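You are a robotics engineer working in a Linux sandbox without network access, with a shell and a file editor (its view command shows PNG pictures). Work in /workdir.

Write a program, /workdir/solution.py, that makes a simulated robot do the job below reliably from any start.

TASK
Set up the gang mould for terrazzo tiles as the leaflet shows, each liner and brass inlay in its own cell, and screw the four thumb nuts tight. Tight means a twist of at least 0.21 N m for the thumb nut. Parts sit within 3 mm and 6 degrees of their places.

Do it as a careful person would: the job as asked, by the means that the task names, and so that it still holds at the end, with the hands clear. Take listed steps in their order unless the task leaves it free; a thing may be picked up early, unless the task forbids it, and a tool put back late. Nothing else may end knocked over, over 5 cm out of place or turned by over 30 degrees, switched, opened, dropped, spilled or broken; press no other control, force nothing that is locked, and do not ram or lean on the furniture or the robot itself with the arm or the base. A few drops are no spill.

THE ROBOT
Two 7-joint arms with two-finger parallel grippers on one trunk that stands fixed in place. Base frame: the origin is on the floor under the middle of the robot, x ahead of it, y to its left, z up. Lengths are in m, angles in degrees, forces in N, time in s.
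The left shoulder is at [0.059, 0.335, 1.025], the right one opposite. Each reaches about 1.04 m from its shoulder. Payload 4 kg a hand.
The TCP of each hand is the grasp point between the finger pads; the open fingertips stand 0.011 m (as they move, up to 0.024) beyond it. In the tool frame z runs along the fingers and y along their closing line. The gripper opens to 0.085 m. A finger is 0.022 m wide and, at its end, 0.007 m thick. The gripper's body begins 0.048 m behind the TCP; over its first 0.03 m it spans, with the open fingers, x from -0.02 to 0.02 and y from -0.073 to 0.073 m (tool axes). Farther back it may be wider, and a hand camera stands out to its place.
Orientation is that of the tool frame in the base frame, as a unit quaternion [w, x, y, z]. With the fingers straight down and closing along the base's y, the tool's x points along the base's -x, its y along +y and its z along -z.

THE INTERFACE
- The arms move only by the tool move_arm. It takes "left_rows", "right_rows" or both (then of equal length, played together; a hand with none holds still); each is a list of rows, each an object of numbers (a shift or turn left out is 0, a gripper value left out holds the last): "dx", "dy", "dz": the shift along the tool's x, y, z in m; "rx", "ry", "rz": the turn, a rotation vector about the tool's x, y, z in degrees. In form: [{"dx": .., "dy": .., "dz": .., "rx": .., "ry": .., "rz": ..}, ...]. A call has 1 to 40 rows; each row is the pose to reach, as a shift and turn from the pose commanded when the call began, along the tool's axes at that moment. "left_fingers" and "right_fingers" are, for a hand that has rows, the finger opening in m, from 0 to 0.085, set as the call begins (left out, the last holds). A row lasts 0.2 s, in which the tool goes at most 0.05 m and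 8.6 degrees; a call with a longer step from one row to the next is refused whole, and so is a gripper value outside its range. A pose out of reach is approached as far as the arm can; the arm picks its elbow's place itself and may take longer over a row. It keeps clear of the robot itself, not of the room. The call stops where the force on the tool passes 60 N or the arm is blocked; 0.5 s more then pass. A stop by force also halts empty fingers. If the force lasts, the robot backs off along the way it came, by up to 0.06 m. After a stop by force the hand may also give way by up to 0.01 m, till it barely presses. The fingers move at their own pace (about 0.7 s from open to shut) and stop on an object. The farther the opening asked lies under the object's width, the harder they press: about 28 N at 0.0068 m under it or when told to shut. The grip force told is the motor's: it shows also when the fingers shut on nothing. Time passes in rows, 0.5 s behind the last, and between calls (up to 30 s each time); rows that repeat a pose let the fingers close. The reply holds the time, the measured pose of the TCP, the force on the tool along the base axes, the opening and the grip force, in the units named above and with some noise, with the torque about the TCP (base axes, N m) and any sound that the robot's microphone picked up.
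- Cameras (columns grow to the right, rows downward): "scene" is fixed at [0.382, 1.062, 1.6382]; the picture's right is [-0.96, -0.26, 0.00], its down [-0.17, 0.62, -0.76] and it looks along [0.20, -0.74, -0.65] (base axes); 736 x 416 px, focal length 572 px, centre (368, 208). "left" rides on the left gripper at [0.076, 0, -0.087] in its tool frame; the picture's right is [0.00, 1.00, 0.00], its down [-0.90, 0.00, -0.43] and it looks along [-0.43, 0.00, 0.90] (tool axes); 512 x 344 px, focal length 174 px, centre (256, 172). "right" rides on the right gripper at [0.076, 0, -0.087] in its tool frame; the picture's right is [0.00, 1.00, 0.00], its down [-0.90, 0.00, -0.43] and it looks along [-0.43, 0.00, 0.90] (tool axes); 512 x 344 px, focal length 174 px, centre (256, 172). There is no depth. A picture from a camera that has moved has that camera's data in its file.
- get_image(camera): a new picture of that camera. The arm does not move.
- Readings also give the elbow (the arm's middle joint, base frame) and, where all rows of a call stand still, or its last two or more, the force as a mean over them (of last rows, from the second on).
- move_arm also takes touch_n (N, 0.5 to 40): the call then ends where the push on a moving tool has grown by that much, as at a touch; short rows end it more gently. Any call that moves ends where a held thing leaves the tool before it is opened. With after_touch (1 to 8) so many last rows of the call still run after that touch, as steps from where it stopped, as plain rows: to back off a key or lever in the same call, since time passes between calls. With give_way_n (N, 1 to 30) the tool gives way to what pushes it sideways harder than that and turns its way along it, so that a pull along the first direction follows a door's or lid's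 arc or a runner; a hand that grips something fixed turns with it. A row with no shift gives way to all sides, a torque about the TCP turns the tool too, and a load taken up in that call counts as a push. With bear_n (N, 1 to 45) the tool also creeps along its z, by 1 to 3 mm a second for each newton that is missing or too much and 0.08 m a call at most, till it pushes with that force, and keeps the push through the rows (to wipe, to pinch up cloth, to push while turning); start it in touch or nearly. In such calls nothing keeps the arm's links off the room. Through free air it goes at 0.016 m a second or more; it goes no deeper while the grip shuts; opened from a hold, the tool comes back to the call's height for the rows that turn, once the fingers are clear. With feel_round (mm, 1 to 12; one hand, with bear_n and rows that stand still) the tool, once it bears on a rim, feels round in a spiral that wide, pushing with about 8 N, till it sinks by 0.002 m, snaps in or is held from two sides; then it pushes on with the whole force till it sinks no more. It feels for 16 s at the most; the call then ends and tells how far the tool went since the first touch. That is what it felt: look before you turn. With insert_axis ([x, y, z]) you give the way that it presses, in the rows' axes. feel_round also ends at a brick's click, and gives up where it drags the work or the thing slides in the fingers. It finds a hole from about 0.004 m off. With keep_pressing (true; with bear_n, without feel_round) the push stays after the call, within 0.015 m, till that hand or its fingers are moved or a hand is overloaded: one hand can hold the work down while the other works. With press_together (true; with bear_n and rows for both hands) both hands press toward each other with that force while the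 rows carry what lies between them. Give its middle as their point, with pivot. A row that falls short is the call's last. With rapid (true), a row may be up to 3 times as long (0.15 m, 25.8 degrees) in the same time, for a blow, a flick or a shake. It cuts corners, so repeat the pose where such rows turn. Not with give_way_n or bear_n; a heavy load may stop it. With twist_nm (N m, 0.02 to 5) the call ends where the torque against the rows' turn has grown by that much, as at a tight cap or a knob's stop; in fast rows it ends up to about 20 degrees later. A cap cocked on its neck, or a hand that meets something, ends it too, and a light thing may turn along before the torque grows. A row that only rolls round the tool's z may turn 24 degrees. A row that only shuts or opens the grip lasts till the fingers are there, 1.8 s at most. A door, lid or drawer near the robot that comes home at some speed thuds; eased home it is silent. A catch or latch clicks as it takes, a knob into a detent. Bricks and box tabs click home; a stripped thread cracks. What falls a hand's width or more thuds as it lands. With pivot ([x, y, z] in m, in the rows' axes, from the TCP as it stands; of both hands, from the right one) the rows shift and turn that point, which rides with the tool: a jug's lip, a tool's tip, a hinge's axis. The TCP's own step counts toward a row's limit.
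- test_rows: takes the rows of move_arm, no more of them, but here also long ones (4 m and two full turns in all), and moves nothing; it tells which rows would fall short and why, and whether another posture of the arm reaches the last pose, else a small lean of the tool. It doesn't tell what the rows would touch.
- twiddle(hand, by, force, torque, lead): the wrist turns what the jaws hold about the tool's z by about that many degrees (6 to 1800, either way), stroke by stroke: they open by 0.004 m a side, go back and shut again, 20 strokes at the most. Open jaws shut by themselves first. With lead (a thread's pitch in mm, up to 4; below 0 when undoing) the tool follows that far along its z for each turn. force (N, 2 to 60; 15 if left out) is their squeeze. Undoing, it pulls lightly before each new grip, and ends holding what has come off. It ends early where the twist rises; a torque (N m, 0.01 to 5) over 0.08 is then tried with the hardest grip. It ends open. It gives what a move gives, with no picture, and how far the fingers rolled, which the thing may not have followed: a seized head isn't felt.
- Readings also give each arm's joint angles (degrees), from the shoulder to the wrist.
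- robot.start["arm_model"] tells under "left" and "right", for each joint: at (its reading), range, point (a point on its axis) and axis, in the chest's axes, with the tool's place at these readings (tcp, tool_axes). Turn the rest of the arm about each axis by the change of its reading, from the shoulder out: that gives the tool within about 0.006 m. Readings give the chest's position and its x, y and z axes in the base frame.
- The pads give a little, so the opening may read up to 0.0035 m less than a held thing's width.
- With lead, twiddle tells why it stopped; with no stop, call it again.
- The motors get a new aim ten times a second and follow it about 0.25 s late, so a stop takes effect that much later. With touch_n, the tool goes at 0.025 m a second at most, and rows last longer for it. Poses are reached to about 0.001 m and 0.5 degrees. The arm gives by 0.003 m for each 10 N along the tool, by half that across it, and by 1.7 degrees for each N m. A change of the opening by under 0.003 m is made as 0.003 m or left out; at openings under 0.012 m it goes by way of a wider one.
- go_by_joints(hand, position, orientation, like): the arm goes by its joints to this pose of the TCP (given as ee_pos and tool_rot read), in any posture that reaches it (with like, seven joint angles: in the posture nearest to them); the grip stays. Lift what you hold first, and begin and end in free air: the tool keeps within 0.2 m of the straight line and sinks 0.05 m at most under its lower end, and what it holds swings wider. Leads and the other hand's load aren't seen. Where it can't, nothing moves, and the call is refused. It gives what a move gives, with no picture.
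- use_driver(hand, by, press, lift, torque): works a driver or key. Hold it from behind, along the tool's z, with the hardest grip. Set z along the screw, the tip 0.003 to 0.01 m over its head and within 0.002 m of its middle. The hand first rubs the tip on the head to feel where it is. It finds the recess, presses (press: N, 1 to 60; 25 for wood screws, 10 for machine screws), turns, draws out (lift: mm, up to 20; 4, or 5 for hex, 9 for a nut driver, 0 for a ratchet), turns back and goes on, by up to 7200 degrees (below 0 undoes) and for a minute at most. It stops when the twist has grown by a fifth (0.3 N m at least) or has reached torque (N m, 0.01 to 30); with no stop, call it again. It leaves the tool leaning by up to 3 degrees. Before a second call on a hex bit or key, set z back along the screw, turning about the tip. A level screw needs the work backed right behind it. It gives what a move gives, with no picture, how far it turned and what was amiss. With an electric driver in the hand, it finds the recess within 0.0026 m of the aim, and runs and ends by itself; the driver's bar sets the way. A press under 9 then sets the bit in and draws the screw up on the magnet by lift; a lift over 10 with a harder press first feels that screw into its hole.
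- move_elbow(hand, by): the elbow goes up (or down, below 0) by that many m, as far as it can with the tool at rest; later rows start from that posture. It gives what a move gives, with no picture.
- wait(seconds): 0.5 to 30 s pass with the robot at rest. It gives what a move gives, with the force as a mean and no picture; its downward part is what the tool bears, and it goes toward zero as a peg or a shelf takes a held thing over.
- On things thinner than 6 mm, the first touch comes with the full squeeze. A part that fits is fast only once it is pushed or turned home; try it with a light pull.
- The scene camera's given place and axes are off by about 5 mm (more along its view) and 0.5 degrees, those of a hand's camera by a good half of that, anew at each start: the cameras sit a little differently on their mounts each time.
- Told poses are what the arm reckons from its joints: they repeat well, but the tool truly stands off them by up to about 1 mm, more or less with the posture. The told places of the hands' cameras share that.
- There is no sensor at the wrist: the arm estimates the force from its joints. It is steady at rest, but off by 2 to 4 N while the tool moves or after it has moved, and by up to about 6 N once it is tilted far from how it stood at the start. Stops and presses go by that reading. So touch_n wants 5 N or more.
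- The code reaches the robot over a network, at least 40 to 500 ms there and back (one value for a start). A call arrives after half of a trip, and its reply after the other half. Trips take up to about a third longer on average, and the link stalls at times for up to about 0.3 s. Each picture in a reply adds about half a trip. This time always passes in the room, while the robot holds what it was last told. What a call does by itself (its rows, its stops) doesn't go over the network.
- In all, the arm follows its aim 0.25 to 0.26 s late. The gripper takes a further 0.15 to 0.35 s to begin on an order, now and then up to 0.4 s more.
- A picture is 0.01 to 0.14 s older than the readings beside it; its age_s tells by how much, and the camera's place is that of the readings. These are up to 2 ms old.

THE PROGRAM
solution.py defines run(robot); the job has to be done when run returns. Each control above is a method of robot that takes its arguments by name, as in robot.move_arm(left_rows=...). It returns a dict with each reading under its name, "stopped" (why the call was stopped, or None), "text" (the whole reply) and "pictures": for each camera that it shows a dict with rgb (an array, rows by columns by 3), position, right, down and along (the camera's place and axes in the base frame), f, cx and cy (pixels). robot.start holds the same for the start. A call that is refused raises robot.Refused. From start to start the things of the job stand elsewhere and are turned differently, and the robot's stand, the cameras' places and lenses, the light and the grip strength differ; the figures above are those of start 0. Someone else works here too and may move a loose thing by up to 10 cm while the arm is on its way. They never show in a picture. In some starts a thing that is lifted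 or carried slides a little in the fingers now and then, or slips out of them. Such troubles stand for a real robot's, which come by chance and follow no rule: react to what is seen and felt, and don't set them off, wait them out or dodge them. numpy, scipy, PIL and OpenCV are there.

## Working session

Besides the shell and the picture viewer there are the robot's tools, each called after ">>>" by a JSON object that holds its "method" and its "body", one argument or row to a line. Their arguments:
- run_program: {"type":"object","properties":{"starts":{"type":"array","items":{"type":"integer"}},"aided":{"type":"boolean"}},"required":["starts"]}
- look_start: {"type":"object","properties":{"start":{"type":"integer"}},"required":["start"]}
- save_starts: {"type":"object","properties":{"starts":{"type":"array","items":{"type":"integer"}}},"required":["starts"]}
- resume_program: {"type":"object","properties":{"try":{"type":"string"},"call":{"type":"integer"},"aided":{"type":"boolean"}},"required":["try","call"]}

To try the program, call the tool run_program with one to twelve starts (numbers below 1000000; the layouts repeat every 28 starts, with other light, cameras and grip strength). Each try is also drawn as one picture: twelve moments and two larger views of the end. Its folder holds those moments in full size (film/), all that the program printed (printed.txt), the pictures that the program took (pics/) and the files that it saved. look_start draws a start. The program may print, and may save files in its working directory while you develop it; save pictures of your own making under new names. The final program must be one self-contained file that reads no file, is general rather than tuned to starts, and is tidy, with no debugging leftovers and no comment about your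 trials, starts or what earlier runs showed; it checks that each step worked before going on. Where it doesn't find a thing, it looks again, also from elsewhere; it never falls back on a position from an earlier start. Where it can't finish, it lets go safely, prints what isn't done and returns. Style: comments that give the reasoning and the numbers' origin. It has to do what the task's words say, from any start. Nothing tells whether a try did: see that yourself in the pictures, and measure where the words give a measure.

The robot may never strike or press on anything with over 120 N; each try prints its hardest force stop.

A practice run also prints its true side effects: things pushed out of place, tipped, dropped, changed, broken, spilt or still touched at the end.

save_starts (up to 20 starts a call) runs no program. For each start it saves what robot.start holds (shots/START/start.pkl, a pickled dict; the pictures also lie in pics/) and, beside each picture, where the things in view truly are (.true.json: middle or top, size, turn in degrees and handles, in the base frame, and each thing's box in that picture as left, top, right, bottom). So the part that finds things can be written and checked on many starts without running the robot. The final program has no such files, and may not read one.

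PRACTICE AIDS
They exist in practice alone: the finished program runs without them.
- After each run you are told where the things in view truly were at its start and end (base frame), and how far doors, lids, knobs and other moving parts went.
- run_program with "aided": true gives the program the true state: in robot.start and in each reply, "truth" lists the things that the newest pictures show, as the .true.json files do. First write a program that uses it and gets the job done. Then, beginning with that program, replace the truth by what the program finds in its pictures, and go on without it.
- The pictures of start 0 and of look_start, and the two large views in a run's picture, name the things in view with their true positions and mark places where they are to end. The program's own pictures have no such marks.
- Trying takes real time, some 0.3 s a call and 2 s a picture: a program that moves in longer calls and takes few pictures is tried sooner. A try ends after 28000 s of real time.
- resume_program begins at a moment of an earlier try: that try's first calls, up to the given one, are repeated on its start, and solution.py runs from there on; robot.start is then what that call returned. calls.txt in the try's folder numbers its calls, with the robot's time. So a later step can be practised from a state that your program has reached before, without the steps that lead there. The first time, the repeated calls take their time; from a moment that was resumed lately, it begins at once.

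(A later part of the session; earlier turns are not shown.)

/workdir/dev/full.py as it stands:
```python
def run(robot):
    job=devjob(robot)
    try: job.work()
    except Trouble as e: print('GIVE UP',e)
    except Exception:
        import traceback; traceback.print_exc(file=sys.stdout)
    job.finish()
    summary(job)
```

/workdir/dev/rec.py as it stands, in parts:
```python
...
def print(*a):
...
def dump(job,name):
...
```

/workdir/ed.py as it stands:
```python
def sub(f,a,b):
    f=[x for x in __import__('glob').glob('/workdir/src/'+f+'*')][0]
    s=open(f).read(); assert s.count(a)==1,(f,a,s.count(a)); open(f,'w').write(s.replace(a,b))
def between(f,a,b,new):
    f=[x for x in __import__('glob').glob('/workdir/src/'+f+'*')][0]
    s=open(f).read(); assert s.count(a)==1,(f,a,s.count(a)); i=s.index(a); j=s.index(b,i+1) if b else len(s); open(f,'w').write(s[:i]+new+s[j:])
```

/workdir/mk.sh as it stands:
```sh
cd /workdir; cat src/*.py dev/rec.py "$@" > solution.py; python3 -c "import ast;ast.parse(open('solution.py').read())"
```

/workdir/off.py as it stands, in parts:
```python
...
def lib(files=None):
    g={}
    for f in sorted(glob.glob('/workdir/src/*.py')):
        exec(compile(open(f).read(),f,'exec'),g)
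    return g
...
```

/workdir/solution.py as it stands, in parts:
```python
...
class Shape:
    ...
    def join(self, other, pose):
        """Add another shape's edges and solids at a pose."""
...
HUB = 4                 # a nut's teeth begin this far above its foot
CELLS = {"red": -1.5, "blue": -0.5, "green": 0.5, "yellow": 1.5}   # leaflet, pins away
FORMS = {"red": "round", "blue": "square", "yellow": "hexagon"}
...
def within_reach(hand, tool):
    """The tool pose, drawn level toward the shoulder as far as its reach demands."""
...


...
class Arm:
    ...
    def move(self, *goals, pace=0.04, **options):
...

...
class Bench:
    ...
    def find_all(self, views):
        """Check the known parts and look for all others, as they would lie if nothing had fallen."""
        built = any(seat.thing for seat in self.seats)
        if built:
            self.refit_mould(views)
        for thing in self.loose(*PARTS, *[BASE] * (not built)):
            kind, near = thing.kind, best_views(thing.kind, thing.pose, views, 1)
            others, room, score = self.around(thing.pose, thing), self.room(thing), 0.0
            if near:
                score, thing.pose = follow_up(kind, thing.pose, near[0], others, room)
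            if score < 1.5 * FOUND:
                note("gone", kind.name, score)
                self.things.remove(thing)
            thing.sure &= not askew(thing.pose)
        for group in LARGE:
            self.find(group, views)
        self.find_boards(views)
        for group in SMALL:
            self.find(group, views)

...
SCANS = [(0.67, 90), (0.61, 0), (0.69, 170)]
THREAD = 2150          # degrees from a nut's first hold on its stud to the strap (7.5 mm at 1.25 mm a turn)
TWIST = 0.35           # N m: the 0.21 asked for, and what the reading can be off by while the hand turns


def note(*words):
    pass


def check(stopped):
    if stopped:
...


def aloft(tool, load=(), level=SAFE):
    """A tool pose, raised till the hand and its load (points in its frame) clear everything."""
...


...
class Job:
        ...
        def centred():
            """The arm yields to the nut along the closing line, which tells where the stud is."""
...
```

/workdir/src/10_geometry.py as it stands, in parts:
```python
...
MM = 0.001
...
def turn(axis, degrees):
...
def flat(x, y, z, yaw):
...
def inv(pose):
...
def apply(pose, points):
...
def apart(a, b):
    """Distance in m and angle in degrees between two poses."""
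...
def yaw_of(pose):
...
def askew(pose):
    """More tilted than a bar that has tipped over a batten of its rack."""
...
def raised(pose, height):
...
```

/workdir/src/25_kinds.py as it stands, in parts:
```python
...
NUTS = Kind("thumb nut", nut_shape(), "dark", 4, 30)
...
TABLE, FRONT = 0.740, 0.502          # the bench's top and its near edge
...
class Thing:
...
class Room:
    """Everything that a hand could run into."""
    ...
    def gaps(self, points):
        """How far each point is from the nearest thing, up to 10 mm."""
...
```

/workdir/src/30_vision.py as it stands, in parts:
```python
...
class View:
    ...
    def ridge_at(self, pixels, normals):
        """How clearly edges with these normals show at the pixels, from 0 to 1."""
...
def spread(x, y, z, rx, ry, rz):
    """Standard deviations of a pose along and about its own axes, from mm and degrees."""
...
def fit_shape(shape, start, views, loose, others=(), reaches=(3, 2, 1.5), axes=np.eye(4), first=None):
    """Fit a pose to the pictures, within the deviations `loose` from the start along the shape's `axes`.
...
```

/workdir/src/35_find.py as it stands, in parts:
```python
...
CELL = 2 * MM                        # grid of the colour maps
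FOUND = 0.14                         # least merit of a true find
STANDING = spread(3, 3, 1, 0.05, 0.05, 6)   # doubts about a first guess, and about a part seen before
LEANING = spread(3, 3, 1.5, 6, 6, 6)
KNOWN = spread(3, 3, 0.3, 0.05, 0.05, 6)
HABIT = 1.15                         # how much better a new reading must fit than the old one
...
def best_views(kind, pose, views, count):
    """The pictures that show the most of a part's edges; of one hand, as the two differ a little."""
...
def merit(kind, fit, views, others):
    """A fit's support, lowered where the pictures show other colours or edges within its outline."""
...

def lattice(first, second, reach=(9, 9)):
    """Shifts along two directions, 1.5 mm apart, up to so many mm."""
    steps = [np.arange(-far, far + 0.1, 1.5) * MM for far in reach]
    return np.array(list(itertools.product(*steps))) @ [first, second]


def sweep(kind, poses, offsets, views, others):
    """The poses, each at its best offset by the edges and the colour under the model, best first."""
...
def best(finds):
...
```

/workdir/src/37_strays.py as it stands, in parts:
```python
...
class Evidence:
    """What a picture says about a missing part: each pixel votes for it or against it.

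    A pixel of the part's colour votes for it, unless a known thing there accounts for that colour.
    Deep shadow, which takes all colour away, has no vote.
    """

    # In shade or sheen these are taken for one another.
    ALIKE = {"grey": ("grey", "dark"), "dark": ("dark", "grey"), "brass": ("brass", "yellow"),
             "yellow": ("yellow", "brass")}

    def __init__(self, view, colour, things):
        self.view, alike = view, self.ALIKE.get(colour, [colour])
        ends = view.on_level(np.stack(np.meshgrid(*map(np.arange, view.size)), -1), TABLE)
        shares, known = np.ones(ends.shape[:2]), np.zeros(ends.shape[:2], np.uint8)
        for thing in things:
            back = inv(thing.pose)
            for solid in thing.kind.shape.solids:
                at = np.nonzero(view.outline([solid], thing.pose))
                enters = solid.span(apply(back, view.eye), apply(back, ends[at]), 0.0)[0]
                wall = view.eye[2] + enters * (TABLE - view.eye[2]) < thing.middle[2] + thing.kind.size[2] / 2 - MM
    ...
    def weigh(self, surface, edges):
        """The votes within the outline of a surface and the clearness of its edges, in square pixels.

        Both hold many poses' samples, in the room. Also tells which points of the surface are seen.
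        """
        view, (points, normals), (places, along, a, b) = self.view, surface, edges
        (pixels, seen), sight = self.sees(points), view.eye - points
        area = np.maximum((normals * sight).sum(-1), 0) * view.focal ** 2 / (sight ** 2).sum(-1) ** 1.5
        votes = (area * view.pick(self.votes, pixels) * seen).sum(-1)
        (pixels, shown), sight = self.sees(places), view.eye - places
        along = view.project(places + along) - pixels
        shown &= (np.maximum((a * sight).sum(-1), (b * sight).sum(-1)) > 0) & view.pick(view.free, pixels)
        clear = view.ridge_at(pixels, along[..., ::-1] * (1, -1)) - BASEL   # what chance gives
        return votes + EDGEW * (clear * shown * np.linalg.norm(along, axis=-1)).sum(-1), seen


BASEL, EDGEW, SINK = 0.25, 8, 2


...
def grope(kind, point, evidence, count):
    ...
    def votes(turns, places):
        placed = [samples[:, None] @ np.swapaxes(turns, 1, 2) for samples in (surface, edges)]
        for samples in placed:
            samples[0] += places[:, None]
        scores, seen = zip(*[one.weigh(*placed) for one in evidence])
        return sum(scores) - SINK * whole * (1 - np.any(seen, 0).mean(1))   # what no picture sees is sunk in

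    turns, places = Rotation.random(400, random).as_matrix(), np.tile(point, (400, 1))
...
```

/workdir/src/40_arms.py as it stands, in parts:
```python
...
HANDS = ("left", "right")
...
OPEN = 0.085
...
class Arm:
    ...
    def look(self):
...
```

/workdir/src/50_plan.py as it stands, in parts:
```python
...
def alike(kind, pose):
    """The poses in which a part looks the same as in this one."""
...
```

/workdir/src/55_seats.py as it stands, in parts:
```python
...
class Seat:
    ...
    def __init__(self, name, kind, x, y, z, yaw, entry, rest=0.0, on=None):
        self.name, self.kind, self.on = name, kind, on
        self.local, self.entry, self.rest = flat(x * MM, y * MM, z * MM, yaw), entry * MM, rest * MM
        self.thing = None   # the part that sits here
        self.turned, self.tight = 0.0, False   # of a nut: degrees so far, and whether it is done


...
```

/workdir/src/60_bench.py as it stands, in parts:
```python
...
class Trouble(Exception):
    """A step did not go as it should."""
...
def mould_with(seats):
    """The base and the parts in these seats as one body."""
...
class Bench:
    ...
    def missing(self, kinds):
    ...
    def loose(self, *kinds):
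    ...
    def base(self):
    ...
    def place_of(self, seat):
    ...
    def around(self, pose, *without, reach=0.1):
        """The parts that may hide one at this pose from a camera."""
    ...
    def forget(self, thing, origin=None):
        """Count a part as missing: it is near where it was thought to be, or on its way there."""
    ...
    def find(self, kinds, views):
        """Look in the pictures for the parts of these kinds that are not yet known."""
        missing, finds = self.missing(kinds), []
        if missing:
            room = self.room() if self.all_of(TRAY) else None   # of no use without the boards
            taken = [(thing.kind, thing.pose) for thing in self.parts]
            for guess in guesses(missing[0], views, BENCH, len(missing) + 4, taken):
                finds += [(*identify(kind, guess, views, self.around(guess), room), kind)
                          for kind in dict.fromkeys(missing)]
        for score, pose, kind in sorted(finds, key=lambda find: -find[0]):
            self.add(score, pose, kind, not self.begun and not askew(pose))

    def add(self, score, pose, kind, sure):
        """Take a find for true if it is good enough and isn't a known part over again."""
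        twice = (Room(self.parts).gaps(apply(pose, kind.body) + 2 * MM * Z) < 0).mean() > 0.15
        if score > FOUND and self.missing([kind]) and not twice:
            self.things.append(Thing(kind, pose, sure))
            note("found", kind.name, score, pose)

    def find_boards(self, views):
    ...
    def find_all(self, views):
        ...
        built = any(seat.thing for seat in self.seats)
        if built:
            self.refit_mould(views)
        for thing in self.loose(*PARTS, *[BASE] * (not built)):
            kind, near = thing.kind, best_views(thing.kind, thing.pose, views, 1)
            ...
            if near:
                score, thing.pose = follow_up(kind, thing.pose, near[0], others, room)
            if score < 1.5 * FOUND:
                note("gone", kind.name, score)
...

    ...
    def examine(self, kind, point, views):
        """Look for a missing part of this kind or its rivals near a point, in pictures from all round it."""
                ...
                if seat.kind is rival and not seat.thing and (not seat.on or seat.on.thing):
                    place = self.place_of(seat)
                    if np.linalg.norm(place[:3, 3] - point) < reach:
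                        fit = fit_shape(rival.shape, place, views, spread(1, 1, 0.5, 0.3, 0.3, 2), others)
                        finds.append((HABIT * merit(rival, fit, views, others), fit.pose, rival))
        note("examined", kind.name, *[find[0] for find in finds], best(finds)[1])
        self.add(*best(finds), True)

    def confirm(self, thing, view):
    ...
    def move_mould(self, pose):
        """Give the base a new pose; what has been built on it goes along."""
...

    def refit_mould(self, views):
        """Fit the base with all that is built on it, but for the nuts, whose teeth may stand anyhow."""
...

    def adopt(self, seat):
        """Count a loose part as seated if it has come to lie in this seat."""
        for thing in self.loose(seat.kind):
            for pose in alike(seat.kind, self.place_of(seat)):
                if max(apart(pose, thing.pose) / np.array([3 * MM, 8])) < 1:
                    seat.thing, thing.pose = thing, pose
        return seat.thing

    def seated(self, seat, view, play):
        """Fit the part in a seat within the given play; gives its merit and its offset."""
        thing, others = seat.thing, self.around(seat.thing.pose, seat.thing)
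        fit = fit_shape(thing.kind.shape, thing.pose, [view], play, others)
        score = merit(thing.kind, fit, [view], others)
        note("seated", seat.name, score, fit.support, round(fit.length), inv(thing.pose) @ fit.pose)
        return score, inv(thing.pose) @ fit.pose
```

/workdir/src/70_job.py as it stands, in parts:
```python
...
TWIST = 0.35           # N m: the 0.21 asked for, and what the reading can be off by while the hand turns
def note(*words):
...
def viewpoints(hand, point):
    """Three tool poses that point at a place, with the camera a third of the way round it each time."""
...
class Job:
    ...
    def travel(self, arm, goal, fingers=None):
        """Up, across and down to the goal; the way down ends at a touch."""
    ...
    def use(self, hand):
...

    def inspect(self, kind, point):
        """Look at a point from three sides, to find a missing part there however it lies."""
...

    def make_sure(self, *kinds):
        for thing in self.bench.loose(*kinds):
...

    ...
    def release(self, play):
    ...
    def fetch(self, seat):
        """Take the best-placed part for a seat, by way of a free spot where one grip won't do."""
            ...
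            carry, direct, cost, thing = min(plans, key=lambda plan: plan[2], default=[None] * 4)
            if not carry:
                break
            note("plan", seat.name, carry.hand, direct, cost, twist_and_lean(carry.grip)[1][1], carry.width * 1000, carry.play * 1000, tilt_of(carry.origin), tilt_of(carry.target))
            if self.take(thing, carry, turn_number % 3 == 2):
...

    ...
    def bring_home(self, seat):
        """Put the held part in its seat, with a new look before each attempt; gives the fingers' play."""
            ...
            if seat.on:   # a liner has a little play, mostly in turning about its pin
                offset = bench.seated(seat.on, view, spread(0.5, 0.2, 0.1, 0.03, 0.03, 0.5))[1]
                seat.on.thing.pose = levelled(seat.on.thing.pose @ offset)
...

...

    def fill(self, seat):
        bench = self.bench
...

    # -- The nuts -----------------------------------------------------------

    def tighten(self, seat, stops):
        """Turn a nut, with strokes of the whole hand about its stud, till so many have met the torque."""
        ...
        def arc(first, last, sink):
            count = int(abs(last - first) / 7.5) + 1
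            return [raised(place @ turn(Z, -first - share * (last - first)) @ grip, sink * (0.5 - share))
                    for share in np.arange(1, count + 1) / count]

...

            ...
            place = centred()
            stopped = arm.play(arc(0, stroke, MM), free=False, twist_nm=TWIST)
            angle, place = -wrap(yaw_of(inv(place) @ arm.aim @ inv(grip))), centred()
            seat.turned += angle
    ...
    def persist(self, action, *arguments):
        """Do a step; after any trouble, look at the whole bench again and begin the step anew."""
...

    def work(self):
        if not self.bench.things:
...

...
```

```bash
cd /workdir && cp -r src src_030b && cat > p7.py <<'EOF'
from ed import *
# named weights
sub('37','''        clear = view.ridge_at(pixels, along[..., ::-1] * (1, -1)) - BASEL   # what chance gives
        return votes + EDGEW * (clear * shown * np.linalg.norm(along, axis=-1)).sum(-1), seen


BASEL, EDGEW, SINK = 0.25, 8, 2
''','''        clear = view.ridge_at(pixels, along[..., ::-1] * (1, -1)) - self.CHANCE
        return votes + self.BAND * (clear * shown * np.linalg.norm(along, axis=-1)).sum(-1), seen
''')
sub('37','''             "yellow": ("yellow", "brass")}
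''','''             "yellow": ("yellow", "brass")}
    CHANCE = 0.25   # how clear an edge seems along any line through a cluttered picture
    BAND = 8        # pixels: an edge counts as much as a band of votes this wide
''')
sub('37','''        return sum(scores) - SINK * whole * (1 - np.any(seen, 0).mean(1))   # what no picture sees is sunk in
''','''        # What no picture sees of the surface is likely sunk into something, and counts twice against it.
        return sum(scores) - 2 * whole * (1 - np.any(seen, 0).mean(1))
''')
# thresholds
sub('35','''FOUND = 0.14                         # least merit of a true find
''','''FOUND = 0.14                         # least merit of a true find
CLEARLY = 0.2                        # the same where any attitude is tried, as chance then fits better
''')
sub('60','''            self.add(score, pose, kind, not self.begun and not askew(pose))

    def add(self, score, pose, kind, sure):
        """Take a find for true if it is good enough and isn't a known part over again."""
        twice = (Room(self.parts).gaps(apply(pose, kind.body) + 2 * MM * Z) < 0).mean() > 0.15
        if score > FOUND and self.missing([kind]) and not twice:
            self.things.append(Thing(kind, pose, sure))
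            note("found", kind.name, score, pose)
''','''            if score > FOUND:
                self.add(kind, pose, not self.begun and not askew(pose))

    def add(self, kind, pose, sure):
        """Take a find for true unless it is a known part over again."""
        twice = (Room(self.parts).gaps(apply(pose, kind.body) + 2 * MM * Z) < 0).mean() > 0.15
        if self.missing([kind]) and not twice:
            self.things.append(Thing(kind, pose, sure))
            note("found", kind.name, pose)
''')
sub('60','''        self.add(*best(finds), True)
''','''        score, pose, kind = best(finds)
        if score > CLEARLY:
            self.add(kind, pose, True)
''')
sub('60','''            if score < 1.5 * FOUND:''','''            if score < CLEARLY:''')
# wide search for the mould
sub('35','''def lattice(first, second, reach=(9, 9)):
    """Shifts along two directions, 1.5 mm apart, up to so many mm."""
    steps = [np.arange(-far, far + 0.1, 1.5) * MM for far in reach]
''','''def lattice(first, second, reach=(9, 9), step=1.5):
    """Shifts along two directions, up to so many mm."""
    steps = [np.arange(-far, far + 0.1, step) * MM for far in reach]
''')
between('60','    def refit_mould(self, views):','    def adopt(','''    def refit_mould(self, views, widely=False):
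        """Fit the base with all that is built on it, but for the nuts, whose teeth may stand anyhow."""
        seats = tuple(seat for seat in self.seats if seat.thing and seat.kind is not NUTS)
        mould, was = mould_with(seats), self.base.pose
        others = self.around(was, self.base, *[seat.thing for seat in seats], reach=0.2)
        views, starts = best_views(mould, was, views, 3), [was]
        if widely:
            turned = [was @ turn(Z, yaw) for yaw in np.arange(-24, 25, 1.5)]
            starts += sweep(mould, turned, lattice(X, Y, (105, 105), 3), views, others)[:3]
        starts = [was] + [sweep(mould, [start], lattice(X, Y), views, others)[0] for start in starts]
        fits = [fit_shape(mould.shape, start, views, spread(3, 3, 0.1, 0.03, 0.03, 2), others)
                for start in starts]
        support, fit = best([(fit.support * (HABIT if fit is fits[0] else 1), fit) for fit in fits])
        note("mould", *[fit.support for fit in fits], round(fit.length), inv(was) @ fit.pose)
        if support < 0.22:   # under half of what a true fit has
            raise Trouble("the mould is not where it was")
        self.move_mould(flat(*fit.pose[:2, 3], TABLE, yaw_of(fit.pose)))

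''')
sub('60','''        if built:
            self.refit_mould(views)
''','''        if built:
            self.refit_mould(views, widely=True)
''')
between('60','    def adopt(',None,'''    def adopt(self, seat):
        """Count a loose part as seated if it has come to lie in this seat, or a nut on its stud."""
        for thing in self.loose(seat.kind):
            rise = np.clip(thing.pose[2, 3] - self.place_of(seat)[2, 3], 0, seat.rest * (seat.kind is NUTS))
            for pose in alike(seat.kind, raised(self.place_of(seat), rise)):
                distance, angle = apart(pose, thing.pose)
                if distance < 3 * MM and (angle < 8 or seat.kind is NUTS and not askew(thing.pose)):
                    seat.thing, thing.pose = thing, pose
        return seat.thing

    def seated(self, seat, views, play):
        """Fit the part in a seat within the given play; gives its merit and its offset."""
        thing, others = seat.thing, self.around(seat.thing.pose, seat.thing)
        fit = fit_shape(thing.kind.shape, thing.pose, views, play, others)
        score = merit(thing.kind, fit, views, others)
        note("seated", seat.name, score, fit.support, round(fit.length), inv(thing.pose) @ fit.pose)
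        return score, inv(thing.pose) @ fit.pose
''')
sub('60','''                    place = self.place_of(seat)
                    if np.linalg.norm(place[:3, 3] - point) < reach:
                        fit = fit_shape(rival.shape, place, views, spread(1, 1, 0.5, 0.3, 0.3, 2), others)
''','''                    place = raised(self.place_of(seat), seat.rest * (rival is NUTS))
                    if np.linalg.norm(place[:3, 3] - point) < reach:
                        fit = fit_shape(rival.shape, place, views, spread(1, 1, 0.5, 0.3, 0.3, 2), others)
''')
sub('70','bench.seated(seat.on, view, spread','bench.seated(seat.on, [view], spread')
between('70','    def inspect(self, kind, point):','    def make_sure(','''    def look_round(self, point):
        """Pictures of a place from three sides."""
        arm, views = self.use(HANDS[int(point[1] < 0)]), []
        for tool in viewpoints(arm.hand, point):
            self.travel(arm, tool, OPEN)
            views.append(arm.look())
        return views

    def inspect(self, kind, point):
        self.bench.examine(kind, point, self.look_round(point))

''')
between('70','    def fill(self, seat):','    # -- The nuts','''    def check_seat(self, seat, arm):
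        """See that a part has stayed where the hand left it; where one picture leaves doubt, look round it."""
        bench, thing, play = self.bench, seat.thing, spread(1, 1, 1, 1, 1, 2)
        for close in (True, False):
            views = [arm.look()] if close else self.look_round(thing.middle)
            bench.refit_mould(views)
            if bench.seated(seat, views, play)[0] > (CLEARLY if close else FOUND):
                return
        seat.thing = None
        bench.forget(thing)
        raise Trouble(f"the {seat.name} is not seen in its place")

    def fill(self, seat):
        self.fetch(seat)
        arm, play = self.hold.arm, self.bring_home(seat)
        seat.thing = self.hold.thing
        self.release(play)
        if seat.kind is not NUTS:   # a nut has been tried with a pull
            self.check_seat(seat, arm)

''')
# order of seats
sub('70','''            if not carry:
                break
''','''            if not carry:   # the step's other parts go first: one of them may be in the way
                step = next(step for step in bench.steps if seat in step)
                step.append(step.pop(step.index(seat)))
                break
''')
between('70','    def work(self):',None,'''    def advance(self, step):
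        """Do the next open seat of a step, if there is one."""
        for seat in [seat for seat in step if not seat.done][:1]:
            if not seat.thing and not self.bench.adopt(seat):
                self.fill(seat)
            if seat.kind is NUTS:
                self.tighten(seat, 3)

    def work(self):
        if not self.bench.things:
            self.persist(self.begin)
            self.persist(self.slide_base)
            dump(self, "base")
        for step in self.bench.steps:
            while not all(seat.done for seat in step):
                self.persist(self.advance, step)
                dump(self, sum(seat.done for seat in self.bench.seats))
        for seat in self.bench.steps[-1][:-1]:   # the later nuts have drawn the straps down further
            self.persist(self.tighten, seat, 1)

    def finish(self):
        """Let go of everything and take the hands away."""
        for action in (self.free_hands, *(functools.partial(self.park, arm) for arm in self.arms.values())):
            try:
                action()
            except (Trouble, self.robot.Refused) as trouble:
                print("While clearing the hands:", trouble)
''')
sub('55','''        self.turned, self.tight = 0.0, False   # of a nut: degrees so far, and whether it is done
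''','''        self.turned, self.tight = 0.0, False   # of a nut: degrees so far, and whether it has met the torque

    @property
    def done(self):
        return self.tight if self.kind is NUTS else self.thing is not None
''')
sub('70','''            stopped = arm.play(arc(0, stroke, MM), free=False, twist_nm=TWIST)
''','''            # The first stroke presses harder, in case the nut has not yet caught its thread.
            stopped = arm.play(arc(0, stroke, MM if seat.turned else 6 * MM), free=False, twist_nm=TWIST)
''')
sub('70','''            return [raised(place @ turn(Z, -first - share * (last - first)) @ grip, sink * (0.5 - share))
''','''            return [raised(place @ turn(Z, -first - share * (last - first)) @ grip, np.sign(sink) * MM / 2 - sink * share)
''')
EOF
python3 p7.py && grep -n "def tighten" -A48 src/70_job.py | sed -n 10,50p; grep -h "^stroke 0\|^stroke 1 " runs/029_start3/trace.txt | cut -c1-200 | head
```

```text
423-        bench.refit_mould([arm.look()])
424-        place = bench.place_of(seat)
425-
426-        def arc(first, last, sink):
427-            count = int(abs(last - first) / 7.5) + 1
428-            return [raised(place @ turn(Z, -first - share * (last - first)) @ grip, np.sign(sink) * MM / 2 - sink * share)
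429-                    for share in np.arange(1, count + 1) / count]
430-
431-        def centred():
432-            """The arm yields to the nut along the closing line, which tells where the stud is."""
433-            closing = arm.aim[:3, 1]
434-            return shift(*closing * (closing @ (arm.pose[:3, 3] - arm.aim[:3, 3]))) @ place
435-
436-        check(arm.move(aloft(place @ grip), raised(place @ grip, 0.5 * MM), pace=0.004, touch_n=10))
437-        for number in range(max(int(THREAD - seat.turned), 0) // stroke + 12):
438-            arm.play([arm.aim], 0.0, free=False)
439-            if not -0.004 < arm.opening - width < 0.002:
440-                raise Trouble(f"the fingers did not close on {seat.name}")
441-            place = centred()
442-            # The first stroke presses harder, in case the nut has not yet caught its thread.
443-            stopped = arm.play(arc(0, stroke, MM if seat.turned else 6 * MM), free=False, twist_nm=TWIST)
444-            angle, place = -wrap(yaw_of(inv(place) @ arm.aim @ inv(grip))), centred()
445-            seat.turned += angle
446-            state(arm, "stroke %d %.0f" % (number, seat.turned))
447-            arm.play([arm.aim], width + 0.012, free=False)
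448-            # A twist that rises long before the nut can be down comes from something else.
449-            stops -= "torque" in (stopped or "") and seat.turned > 0.8 * THREAD
450-            if not stops:
451-                break
452-            check(arm.play(arc(angle, 0, -MM)))
453-        check(arm.move(within_reach(arm.hand, aloft(arm.aim)), pace=0.015))
454-        if stops:
455-            raise Trouble(f"{seat.name} does not get tight")
456-        seat.tight, seat.thing.pose = True, bench.place_of(seat)
457-
458-    # -- The whole ----------------------------------------------------------
459-
460-    def put_away(self):
461-        """Set what is held on a free spot, or else back where it came from."""
462-        hold, arm, bench = self.hold, self.hold.arm, self.bench
```

```bash
cd /workdir && cat > p7.py <<'EOF'
from ed import *
sub('70','''            # The first stroke presses harder, in case the nut has not yet caught its thread.
            stopped = arm.play(arc(0, stroke, MM if seat.turned else 6 * MM), free=False, twist_nm=TWIST)
''','''            stopped = arm.play(arc(0, stroke, MM), free=False, twist_nm=TWIST)
''')
sub('70','''np.sign(sink) * MM / 2 - sink * share)
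''','''sink * (0.5 - share))
''')
sub('70','''        seat.thing = None
        bench.forget(thing)
        raise Trouble(f"the {seat.name} is not seen in its place")
''','''        bench.forget(thing)
        raise Trouble(f"the {seat.name} is not seen in its place")
''')
sub('60','''        self.things.remove(thing)
''','''        self.things.remove(thing)
        for seat in self.seats:
            if seat.thing is thing:
                seat.thing, seat.turned = None, 0.0
''')
sub('70','''            if not -0.004 < arm.opening - width < 0.002:
                raise Trouble(f"the fingers did not close on {seat.name}")
            place = centred()
''','''            if not -0.004 < arm.opening - width < 0.002:
                break
            place = centred()
''')
sub('70','''        check(arm.move(within_reach(arm.hand, aloft(arm.aim)), pace=0.015))
        if stops:
            raise Trouble(f"{seat.name} does not get tight")
        seat.tight, seat.thing.pose = True, bench.place_of(seat)
''','''        if stops:
            if not seat.tight:   # it may never have caught its thread
                bench.forget(seat.thing)
            raise Trouble(f"{seat.name} does not get tight")
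        seat.tight, seat.thing.pose = True, bench.place_of(seat)
        check(arm.move(within_reach(arm.hand, aloft(arm.aim)), pace=0.015))
''')
sub('60','''                    seat.thing, thing.pose = thing, pose
        return seat.thing
''','''                    seat.thing, thing.pose = thing, pose
                    seat.turned = THREAD * (1 - rise / seat.rest) if seat.kind is NUTS else 0.0
        return seat.thing
''')
sub('70','''THREAD = 2150          # degrees from a nut's first hold on its stud to the strap (7.5 mm at 1.25 mm a turn)
''','')
sub('20','''CELLS = {''','''THREAD = 2150           # degrees from a nut's first hold on its stud to the strap (7.5 mm at 1.25 mm a turn)
CELLS = {''')
EOF
python3 p7.py
cat > src/80_run.py <<'EOF'


def run(robot):
    job = Job(robot)
    try:
        job.work()
    except Trouble as trouble:
        print("Giving up:", trouble)
    finally:
        job.finish()
    undone = [seat.name for seat in job.bench.seats if not seat.done]
    print("Not done: " + "; ".join(undone) if undone else "The mould is set up and its four nuts are tight.")
EOF
cat > final.py <<'EOF'
# builds the final solution.py from src, without the development hooks
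import glob,re,ast
s=''.join(open(f).read() for f in sorted(glob.glob('/workdir/src/*.py')))
s=s.replace('def note(*words):\n    pass\n\n\n','')
s=''.join(l for l in s.splitlines(True) if not re.match(r'\s+(note|state|dump)\(',l))
s=s.replace('        if not self.bench.things:\n            self.persist(self.begin)\n            self.persist(self.slide_base)\n','        self.persist(self.begin)\n        self.persist(self.slide_base)\n')
s=s.replace('for number in range(max(int(THREAD','for _ in range(max(int(THREAD')
ast.parse(s); open('/workdir/solution.py','w').write(s); print(len(s.splitlines()),'lines')
EOF
ls runs/029_start3/; grep checkpoint runs/029_start3/trace.txt | tail -10; cat dev/e13.py; python3 -m pyflakes --version
```

```text
calls.txt
ck_0.pkl
ck_1.pkl
ck_2.pkl
ck_base.pkl
film
film.png
log.pkl
pics
printed.txt
replies.txt
solution.py
trace.txt
== checkpoint base call 41 t 86.9 cpu 27
== checkpoint 0 call 64 t 135.6 cpu 28
== checkpoint 1 call 84 t 173.2 cpu 29
== checkpoint 2 call 102 t 221.6 cpu 30
def run(robot):
    job=devjob(robot,autock(robot,'023*')); bench=job.bench
    for hand in HANDS:
        a=job.use(hand); job.travel(a,tool_pose((.6,.3*SIGN[hand],.87),90*SIGN[hand]),OPEN); fit_mount([a.look()])
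    seat=bench.seats[16]; height=.022
    job.fetch(seat); hold=job.hold; arm=hold.arm
    place=raised(bench.place_of(seat),seat.rest)
    target,play,view=job.line_up(alike(seat.kind,place),height-seat.rest); turned=inv(place)@target
    bench.refit_mould([view]); P=bench.place_of(seat)@turned; tool=P@hold.grip
    def S(tag): state(arm,tag+' %.1f'%((arm.pose[2,3]-tool[2,3])*1000))
    def spin(T,a): 
        c=(T@inv(hold.grip))[:3,3]; return shift(*c)@turn(Z,-a)@shift(*-c)@T
    def W(tag): arm.note(job.robot.wait(seconds=0.5)); S(tag)
    def pull():
        for i in range(4):
            arm.play([raised(arm.aim,.002)]*2,free=False); W('   up')
    for off in (2.5,-2.5,0):
        T=shift(y=(off-1)*MM)@tool
        arm.move(raised(T,.016),raised(T,.012),pace=.003); arm.press(raised(T,.003),pace=.001,force=6); W(f'off {off} down')
        pull()
        arm.press(raised(T,.003),pace=.001,force=6); arm.play([arm.aim]*3,bear_n=8); S('  bear'); W('  wait')
        pull()
        arm.move(raised(arm.aim,.002),pace=.002); hold.doubt=Hold.PUSHED; g=hold.grip; hold.refit(arm.look()); hold.grip=g
    summary(job)
python3.13: No module named pyflakes
```

```bash
cd /workdir && cat > p7.py <<'EOF'
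from ed import *
between('70','    def advance(self, step):','    def work(self):','''    def advance(self, step):
        """Do the next open seat of a step, if there is one."""
        seat = next((seat for seat in step if not seat.done), None)
        if seat and not seat.thing and not self.bench.adopt(seat):
            self.fill(seat)
        if seat and seat.kind is NUTS:
            self.tighten(seat, 3)

''')
EOF
python3 p7.py; bash mk.sh dev/full.py; python3 -c "
import solution"
```

```text
(no output)
```

>>> {"method": "run_program", "body": {
  "starts": [4,5,6,9,10,12],
  "aided": true
}}

```text
start 4: the program ran to its end; ended at 2112 s after 873 calls; force stops 0; side effects: none; picture: runs/031_start4/film.png
truly, at the start (base frame, m): gang mould base middle [0.751, 0.055, 0.767], turned -94.0 degrees; slotted side middle [0.672, 0.26, 0.771], turned 0.0 degrees; clamp strap middle [0.672, 0.432, 0.761], turned 0.0 degrees; slotted side middle [0.672, 0.317, 0.771], turned 0.0 degrees; clamp strap middle [0.672, 0.375, 0.761], turned 0.0 degrees; divider middle [0.585, -0.195, 0.77], turned -90.0 degrees; divider middle [0.635, -0.195, 0.77], turned -90.0 degrees; divider middle [0.685, -0.195, 0.77], turned -90.0 degrees; divider middle [0.735, -0.195, 0.77], turned -90.0 degrees; divider middle [0.785, -0.195, 0.77], turned -90.0 degrees; round inlay middle [0.75, -0.292, 0.758], turned -179.0 degrees; red liner middle [0.57, 0.002, 0.756], turned -91.0 degrees; square inlay middle [0.567, -0.316, 0.758], turned -128.0 degrees; blue liner middle [0.593, 0.158, 0.756], turned 57.0 degrees; green liner middle [0.568, -0.076, 0.755], turned -91.0 degrees; hexagon inlay middle [0.84, -0.325, 0.754], turned 100.0 degrees
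truly, at the end (base frame, m): gang mould base middle [0.725, 0.066, 0.767], turned -86.0 degrees; slotted side middle [0.675, 0.062, 0.765], turned -86.0 degrees; clamp strap middle [0.775, 0.07, 0.783], turned -86.0 degrees; slotted side middle [0.775, 0.069, 0.765], turned 94.0 degrees; clamp strap middle [0.675, 0.063, 0.783], turned -86.0 degrees; divider middle [0.717, 0.182, 0.772], turned -176.0 degrees; divider middle [0.721, 0.124, 0.772], turned -176.0 degrees; divider middle [0.725, 0.066, 0.772], turned -176.0 degrees; divider middle [0.733, -0.05, 0.772], turned 4.0 degrees; round inlay middle [0.711, 0.153, 0.769], turned -93.0 degrees; red liner middle [0.719, 0.153, 0.758], turned -86.0 degrees; square inlay middle [0.714, 0.095, 0.769], turned -176.0 degrees; blue liner middle [0.723, 0.095, 0.758], turned -86.0 degrees; green liner middle [0.727, 0.037, 0.757], turned -86.0 degrees; hexagon inlay middle [0.723, -0.022, 0.769], turned 95.0 degrees; yellow liner middle [0.731, -0.021, 0.758], turned -85.0 degrees
seats 20 tight 4 calls 873 cpu 122
419 s: the fingers did not close on the round inlay

start 5: the program ran to its end; ended at 2200 s after 907 calls; force stops 0; side effects: none; picture: runs/031_start5/film.png
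truly, at the start (base frame, m): gang mould base middle [0.746, 0.105, 0.767], turned -86.0 degrees; slotted side middle [0.695, 0.312, 0.771], turned -3.0 degrees; clamp strap middle [0.704, 0.484, 0.761], turned -3.0 degrees; slotted side middle [0.698, 0.369, 0.771], turned -3.0 degrees; clamp strap middle [0.701, 0.427, 0.761], turned -3.0 degrees; divider middle [0.585, -0.145, 0.77], turned -90.0 degrees; divider middle [0.635, -0.145, 0.77], turned -90.0 degrees; divider middle [0.685, -0.145, 0.77], turned -90.0 degrees; divider middle [0.735, -0.145, 0.77], turned -90.0 degrees; divider middle [0.785, -0.145, 0.77], turned -90.0 degrees; round inlay middle [0.844, -0.229, 0.749], turned -122.0 degrees; red liner middle [0.589, 0.058, 0.756], turned -84.0 degrees; square inlay middle [0.532, -0.256, 0.755], turned 62.0 degrees; blue liner middle [0.572, 0.2, 0.756], turned 127.0 degrees; green liner middle [0.593, -0.034, 0.755], turned -87.0 degrees; hexagon inlay middle [0.685, -0.234, 0.758], turned -90.0 degrees
truly, at the end (base frame, m): gang mould base middle [0.727, 0.115, 0.767], turned -85.0 degrees; slotted side middle [0.677, 0.11, 0.765], turned -85.0 degrees; clamp strap middle [0.777, 0.12, 0.783], turned -85.0 degrees; slotted side middle [0.777, 0.12, 0.765], turned 95.0 degrees; clamp strap middle [0.677, 0.111, 0.783], turned -85.0 degrees; divider middle [0.717, 0.231, 0.772], turned -175.0 degrees; divider middle [0.721, 0.173, 0.772], turned -175.0 degrees; divider middle [0.727, 0.115, 0.772], turned -175.0 degrees; divider middle [0.733, 0.057, 0.772], turned -175.0 degrees; divider middle [0.738, 0.0, 0.772], turned 6.0 degrees; round inlay middle [0.712, 0.202, 0.769], turned -102.0 degrees; red liner middle [0.72, 0.203, 0.758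], turned -85.0 degrees; square inlay middle [0.716, 0.144, 0.769], turned 95.0 degrees; blue liner middle [0.724, 0.144, 0.758], turned -85.0 degrees; green liner middle [0.729, 0.086, 0.757], turned -85.0 degrees; hexagon inlay middle [0.728, 0.028, 0.769], turned 155.0 degrees
seats 20 tight 4 calls 907 cpu 143
434 s: the hand did not get to the yellow liner

start 6: the program ran to its end; ended at 1770 s after 803 calls; force stops 0; side effects: none; picture: runs/031_start6/film.png
truly, at the start (base frame, m): gang mould base middle [0.749, 0.146, 0.767], turned -92.0 degrees; slotted side middle [0.685, 0.364, 0.771], turned 0.0 degrees; clamp strap middle [0.685, 0.536, 0.761], turned 0.0 degrees; slotted side middle [0.685, 0.421, 0.771], turned 0.0 degrees; clamp strap middle [0.685, 0.479, 0.761], turned 0.0 degrees; divider middle [0.585, -0.095, 0.77], turned -90.0 degrees; divider middle [0.635, -0.095, 0.77], turned -90.0 degrees; divider middle [0.685, -0.095, 0.77], turned -90.0 degrees; divider middle [0.735, -0.095, 0.77], turned -90.0 degrees; divider middle [0.785, -0.095, 0.77], turned -90.0 degrees; round inlay middle [0.765, -0.184, 0.758], turned -90.0 degrees; red liner middle [0.59, 0.106, 0.756], turned -90.0 degrees; square inlay middle [0.538, -0.06, 0.756], turned 32.0 degrees; blue liner middle [0.546, 0.269, 0.756], turned 128.0 degrees; green liner middle [0.59, 0.028, 0.755], turned -90.0 degrees; hexagon inlay middle [0.882, -0.207, 0.749], turned 0.0 degrees
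truly, at the end (base frame, m): gang mould base middle [0.723, 0.157, 0.767], turned -90.0 degrees; slotted side middle [0.773, 0.156, 0.765], turned 90.0 degrees; clamp strap middle [0.773, 0.157, 0.783], turned -90.0 degrees; slotted side middle [0.673, 0.156, 0.765], turned -90.0 degrees; clamp strap middle [0.673, 0.156, 0.783], turned 90.0 degrees; divider middle [0.723, 0.272, 0.772], turned 0.0 degrees; divider middle [0.723, 0.214, 0.772], turned -180.0 degrees; divider middle [0.723, 0.156, 0.772], turned -180.0 degrees; divider middle [0.722, 0.098, 0.772], turned -180.0 degrees; divider middle [0.723, 0.04, 0.772], turned 0.0 degrees; round inlay middle [0.716, 0.244, 0.769], turned -16.0 degrees; red liner middle [0.723, 0.244, 0.758], turned -90.0 degrees; square inlay middle [0.716, 0.186, 0.769], turned 1.0 degrees; blue liner middle [0.723, 0.186, 0.758], turned -90.0 degrees; green liner middle [0.723, 0.128, 0.757], turned -90.0 degrees; hexagon inlay middle [0.715, 0.068, 0.769], turned -29.0 degrees
seats 20 tight 4 calls 803 cpu 81

start 9: the program ran to its end; ended at 2115 s after 949 calls; force stops 0; side effects: none; picture: runs/031_start9/film.png
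truly, at the start (base frame, m): gang mould base middle [0.753, 0.03, 0.767], turned -90.0 degrees; slotted side middle [0.685, 0.264, 0.771], turned 0.0 degrees; clamp strap middle [0.685, 0.436, 0.761], turned 0.0 degrees; slotted side middle [0.685, 0.321, 0.771], turned 0.0 degrees; clamp strap middle [0.685, 0.379, 0.761], turned 0.0 degrees; divider middle [0.58, -0.197, 0.77], turned -91.0 degrees; divider middle [0.63, -0.198, 0.77], turned -91.0 degrees; divider middle [0.68, -0.199, 0.77], turned -91.0 degrees; divider middle [0.73, -0.2, 0.77], turned -91.0 degrees; divider middle [0.78, -0.2, 0.77], turned -91.0 degrees; round inlay middle [0.847, -0.337, 0.749], turned -27.0 degrees; red liner middle [0.55, 0.006, 0.756], turned 98.0 degrees; square inlay middle [0.554, -0.28, 0.758], turned 4.0 degrees; blue liner middle [0.61, 0.158, 0.756], turned -27.0 degrees; green liner middle [0.566, -0.074, 0.755], turned 3.0 degrees; hexagon inlay middle [0.665, -0.298, 0.758], turned -40.0 degrees
truly, at the end (base frame, m): gang mould base middle [0.74, 0.029, 0.767], turned -84.0 degrees; slotted side middle [0.789, 0.034, 0.765], turned 96.0 degrees; clamp strap middle [0.689, 0.023, 0.783], turned -84.0 degrees; slotted side middle [0.689, 0.023, 0.765], turned -84.0 degrees; clamp strap middle [0.789, 0.034, 0.783], turned -84.0 degrees; divider middle [0.727, 0.144, 0.772], turned -174.0 degrees; divider middle [0.733, 0.086, 0.772], turned -174.0 degrees; divider middle [0.746, -0.029, 0.772], turned 6.0 degrees; divider middle [0.74, 0.029, 0.772], turned -174.0 degrees; divider middle [0.752, -0.086, 0.772], turned 7.0 degrees; round inlay middle [0.723, 0.115, 0.769], turned -6.0 degrees; red liner middle [0.73, 0.116, 0.758], turned -84.0 degrees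; square inlay middle [0.729, 0.057, 0.769], turned -84.0 degrees; blue liner middle [0.737, 0.057, 0.758], turned -84.0 degrees; hexagon inlay middle [0.741, -0.059, 0.769], turned -144.0 degrees; yellow liner middle [0.749, -0.058, 0.758], turned -84.0 degrees
seats 20 tight 4 calls 949 cpu 196

start 10: the program ran to its end; ended at 2242 s after 876 calls; force stops 0; side effects: none; picture: runs/031_start10/film.png
truly, at the start (base frame, m): gang mould base middle [0.75, 0.091, 0.767], turned -89.0 degrees; slotted side middle [0.685, 0.314, 0.771], turned 0.0 degrees; clamp strap middle [0.685, 0.486, 0.761], turned 0.0 degrees; slotted side middle [0.685, 0.371, 0.771], turned 0.0 degrees; clamp strap middle [0.685, 0.429, 0.761], turned 0.0 degrees; divider middle [0.585, -0.145, 0.77], turned -90.0 degrees; divider middle [0.635, -0.145, 0.77], turned -90.0 degrees; divider middle [0.685, -0.145, 0.77], turned -90.0 degrees; divider middle [0.735, -0.145, 0.77], turned -90.0 degrees; divider middle [0.785, -0.145, 0.77], turned -90.0 degrees; round inlay middle [0.679, -0.233, 0.758], turned -132.0 degrees; red liner middle [0.59, 0.056, 0.756], turned -90.0 degrees; square inlay middle [0.607, -0.224, 0.758], turned 28.0 degrees; blue liner middle [0.547, 0.227, 0.756], turned 104.0 degrees; green liner middle [0.625, -0.022, 0.755], turned 5.0 degrees; hexagon inlay middle [0.548, -0.224, 0.758], turned -81.0 degrees
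truly, at the end (base frame, m): gang mould base middle [0.727, 0.116, 0.767], turned -87.0 degrees; slotted side middle [0.777, 0.117, 0.765], turned 93.0 degrees; clamp strap middle [0.777, 0.118, 0.783], turned -88.0 degrees; slotted side middle [0.677, 0.113, 0.765], turned -87.0 degrees; clamp strap middle [0.677, 0.114, 0.783], turned -87.0 degrees; divider middle [0.722, 0.231, 0.772], turned -177.0 degrees; divider middle [0.725, 0.173, 0.772], turned -177.0 degrees; divider middle [0.727, 0.115, 0.772], turned -177.0 degrees; divider middle [0.731, 0.057, 0.772], turned -177.0 degrees; divider middle [0.734, -0.001, 0.772], turned 3.0 degrees; round inlay middle [0.716, 0.201, 0.769], turned -69.0 degrees; red liner middle [0.724, 0.202, 0.758], turned -87.0 degrees; square inlay middle [0.718, 0.143, 0.769], turned 93.0 degrees; blue liner middle [0.726, 0.144, 0.758], turned -87.0 degrees; green liner middle [0.729, 0.086, 0.757], turned -88.0 degrees; hexagon inlay middle [0.724, 0.027, 0.769], turned -27.0 degrees
seats 20 tight 4 calls 876 cpu 122

start 12: the program ran to its end; ended at 1848 s after 856 calls; force stops 0; side effects: none; picture: runs/031_start12/film.png
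truly, at the start (base frame, m): gang mould base middle [0.749, 0.034, 0.767], turned -90.0 degrees; slotted side middle [0.675, 0.264, 0.771], turned 3.0 degrees; clamp strap middle [0.664, 0.435, 0.761], turned 3.0 degrees; slotted side middle [0.671, 0.321, 0.771], turned 3.0 degrees; clamp strap middle [0.668, 0.379, 0.761], turned 3.0 degrees; divider middle [0.585, -0.195, 0.77], turned -90.0 degrees; divider middle [0.635, -0.195, 0.77], turned -90.0 degrees; divider middle [0.685, -0.195, 0.77], turned -90.0 degrees; divider middle [0.735, -0.195, 0.77], turned -90.0 degrees; divider middle [0.785, -0.195, 0.77], turned -90.0 degrees; round inlay middle [0.795, -0.289, 0.758], turned 14.0 degrees; red liner middle [0.585, 0.002, 0.756], turned -94.0 degrees; square inlay middle [0.613, -0.307, 0.758], turned -40.0 degrees; blue liner middle [0.544, 0.151, 0.756], turned 82.0 degrees; green liner middle [0.581, -0.076, 0.755], turned -94.0 degrees; hexagon inlay middle [0.538, -0.188, 0.756], turned 118.0 degrees
truly, at the end (base frame, m): gang mould base middle [0.737, 0.023, 0.767], turned -98.0 degrees; slotted side middle [0.787, 0.016, 0.765], turned 82.0 degrees; clamp strap middle [0.688, 0.029, 0.783], turned 82.0 degrees; slotted side middle [0.688, 0.03, 0.765], turned -98.0 degrees; clamp strap middle [0.787, 0.016, 0.783], turned 82.0 degrees; divider middle [0.754, 0.138, 0.772], turned -8.0 degrees; divider middle [0.746, 0.08, 0.772], turned -8.0 degrees; divider middle [0.73, -0.035, 0.772], turned -8.0 degrees; divider middle [0.738, 0.023, 0.772], turned 172.0 degrees; divider middle [0.722, -0.092, 0.772], turned -8.0 degrees; round inlay middle [0.741, 0.111, 0.769], turned 82.0 degrees; red liner middle [0.749, 0.11, 0.758], turned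 -98.0 degrees; square inlay middle [0.733, 0.054, 0.769], turned -98.0 degrees; blue liner middle [0.741, 0.052, 0.758], turned -98.0 degrees; hexagon inlay middle [0.718, -0.062, 0.769], turned 142.0 degrees; yellow liner middle [0.726, -0.063, 0.758], turned -98.0 degrees
seats 20 tight 4 calls 856 cpu 115
```

View /workdir/runs/031_start9/film.png

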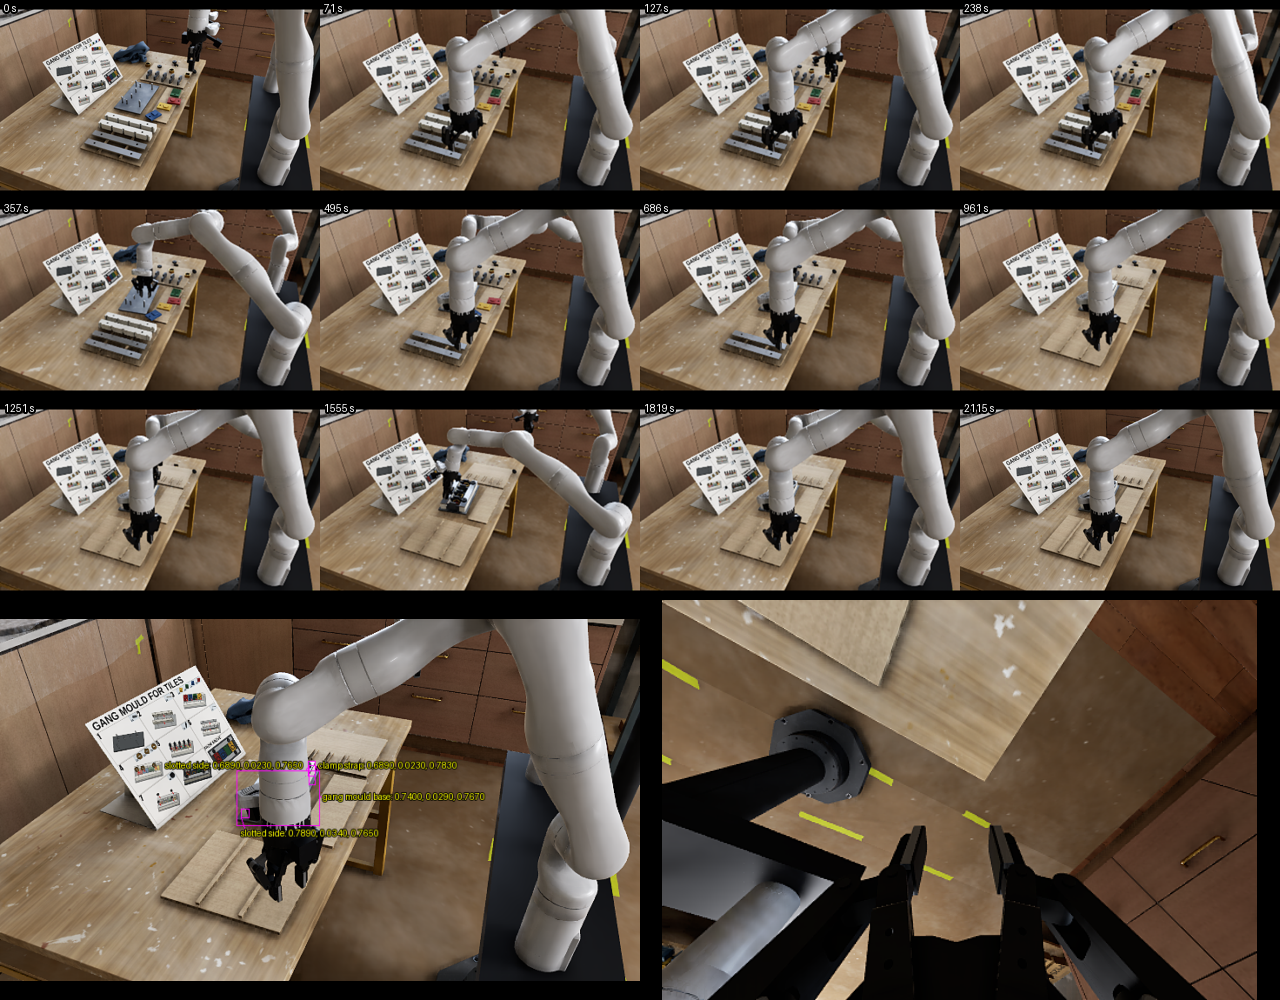

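```bash
cd /workdir && python3 t53.py 031 && for s in 4 5 6 9 10 12; do echo "== $s"; grep -c '^felt' runs/031_start$s/trace.txt; grep -h 'examined\|missing\|traces\|gone\|^nut.*False' runs/031_start$s/trace.txt | cut -c1-150; done
```

```text
side 24 merit [0.41 0.42 0.56] sup [0.75 0.76 0.81] len [441.  509.7 608.5] max|off| [1.43 0.4  1.61 0.69 0.56 0.19]
     [('031_start12:372', 0.41, 0.77), ('031_start4:415', 0.41, 0.81), ('031_start4:396', 0.42, 0.84), ('031_start6:330', 0.43, 0.83)]
liner 42 merit [0.26 0.32 0.43] sup [0.46 0.53 0.59] len [153.  174.5 250.5] max|off| [1.04 1.36 0.98 0.76 2.   0.76]
     [('031_start12:222', 0.26, 0.47), ('031_start4:275', 0.27, 0.53), ('031_start9:308', 0.28, 0.58), ('031_start5:293', 0.31, 0.54)]
inlay 18 merit [0.31 0.36 0.44] sup [0.47 0.51 0.65] len [196.  200.7 224. ] max|off| [1.15 0.93 2.35 1.34 1.32 0.81]
     [('031_start10:284', 0.31, 0.73), ('031_start6:223', 0.35, 0.47), ('031_start5:301', 0.37, 0.5), ('031_start12:228', 0.39, 0.52)]
divider 31 merit [0.14 0.26 0.41] sup [0.42 0.46 0.57] len [121. 135. 183.] max|off| [1.13 0.87 1.52 0.79 0.55 0.59]
     [('031_start4:298', 0.14, 0.55), ('031_start4:306', 0.25, 0.52), ('031_start6:311', 0.26, 0.42), ('031_start9:403', 0.26, 0.44)]
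== 4
2
  examined hexagon inlay 0.38 0.36 [836.9 -325.0 744.9] yaw -79.2 tilt 14.8
  gone round inlay 0.01
  examined round inlay 0.49 0.49 [688.5 -303.8 747.8] yaw -155.6 tilt 0.0
== 5
9
  examined square inlay 0.44 0.41 [534.6 -256.6 745.5] yaw -29.1 tilt 16.1
  examined thumb nut 0.53 0.5 [650.6 -334.7 746.3] yaw -87.9 tilt 39.9
  gone yellow liner 0.04
  examined yellow liner 0.43 0.43 [579.0 150.9 749.0] yaw -84.4 tilt 0.0
== 6
5
  examined square inlay 0.34 0.32 [540.4 -60.1 746.9] yaw -149.7 tilt 18.7
== 9
0
  examined thumb nut 0.51 0.48 [663.2 -387.4 746.3] yaw -148.2 tilt 40.0
  examined thumb nut 0.09 0.05 [499.9 -45.7 753.8] yaw 76.3 tilt 90.0
  traces thumb nut [ 0.49  -0.056  0.746  0.417] [ 0.54  -0.058  0.794  0.187] [0.49  0.02  0.746 0.18 ]
  examined thumb nut 0.09 0.05 [478.1 -30.5 748.9] yaw 89.7 tilt 70.8
  examined thumb nut 0.03 0.05 [561.8 -62.9 742.2] yaw 140.9 tilt 18.4
  examined thumb nut 0.09 0.05 [478.5 -4.6 750.7] yaw -121.3 tilt 71.0
  missing thumb nut
  examined thumb nut 0.52 0.48 [533.5 -354.8 746.1] yaw -176.8 tilt 39.2
== 10
4
  examined hexagon inlay 0.03 0.04 [619.1 -669.7 751.8] yaw 11.7 tilt 42.6
  traces hexagon inlay [ 0.558 -0.7    0.746  0.935] [ 0.606 -0.718  0.794  0.758] [ 0.582 -0.656  0.778  0.73 ]
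  examined hexagon inlay 0.03 0.02 [586.6 -677.7 804.8] yaw -145.0 tilt 53.6
  examined hexagon inlay 0.03 0.04 [650.2 -706.8 752.6] yaw 88.8 tilt 48.9
  examined hexagon inlay 0.02 0.03 [621.1 -623.4 740.0] yaw -157.7 tilt 0.0
  missing hexagon inlay
== 12
6
  examined hexagon inlay 0.4 0.37 [543.8 -188.9 747.2] yaw 121.2 tilt 26.4
```

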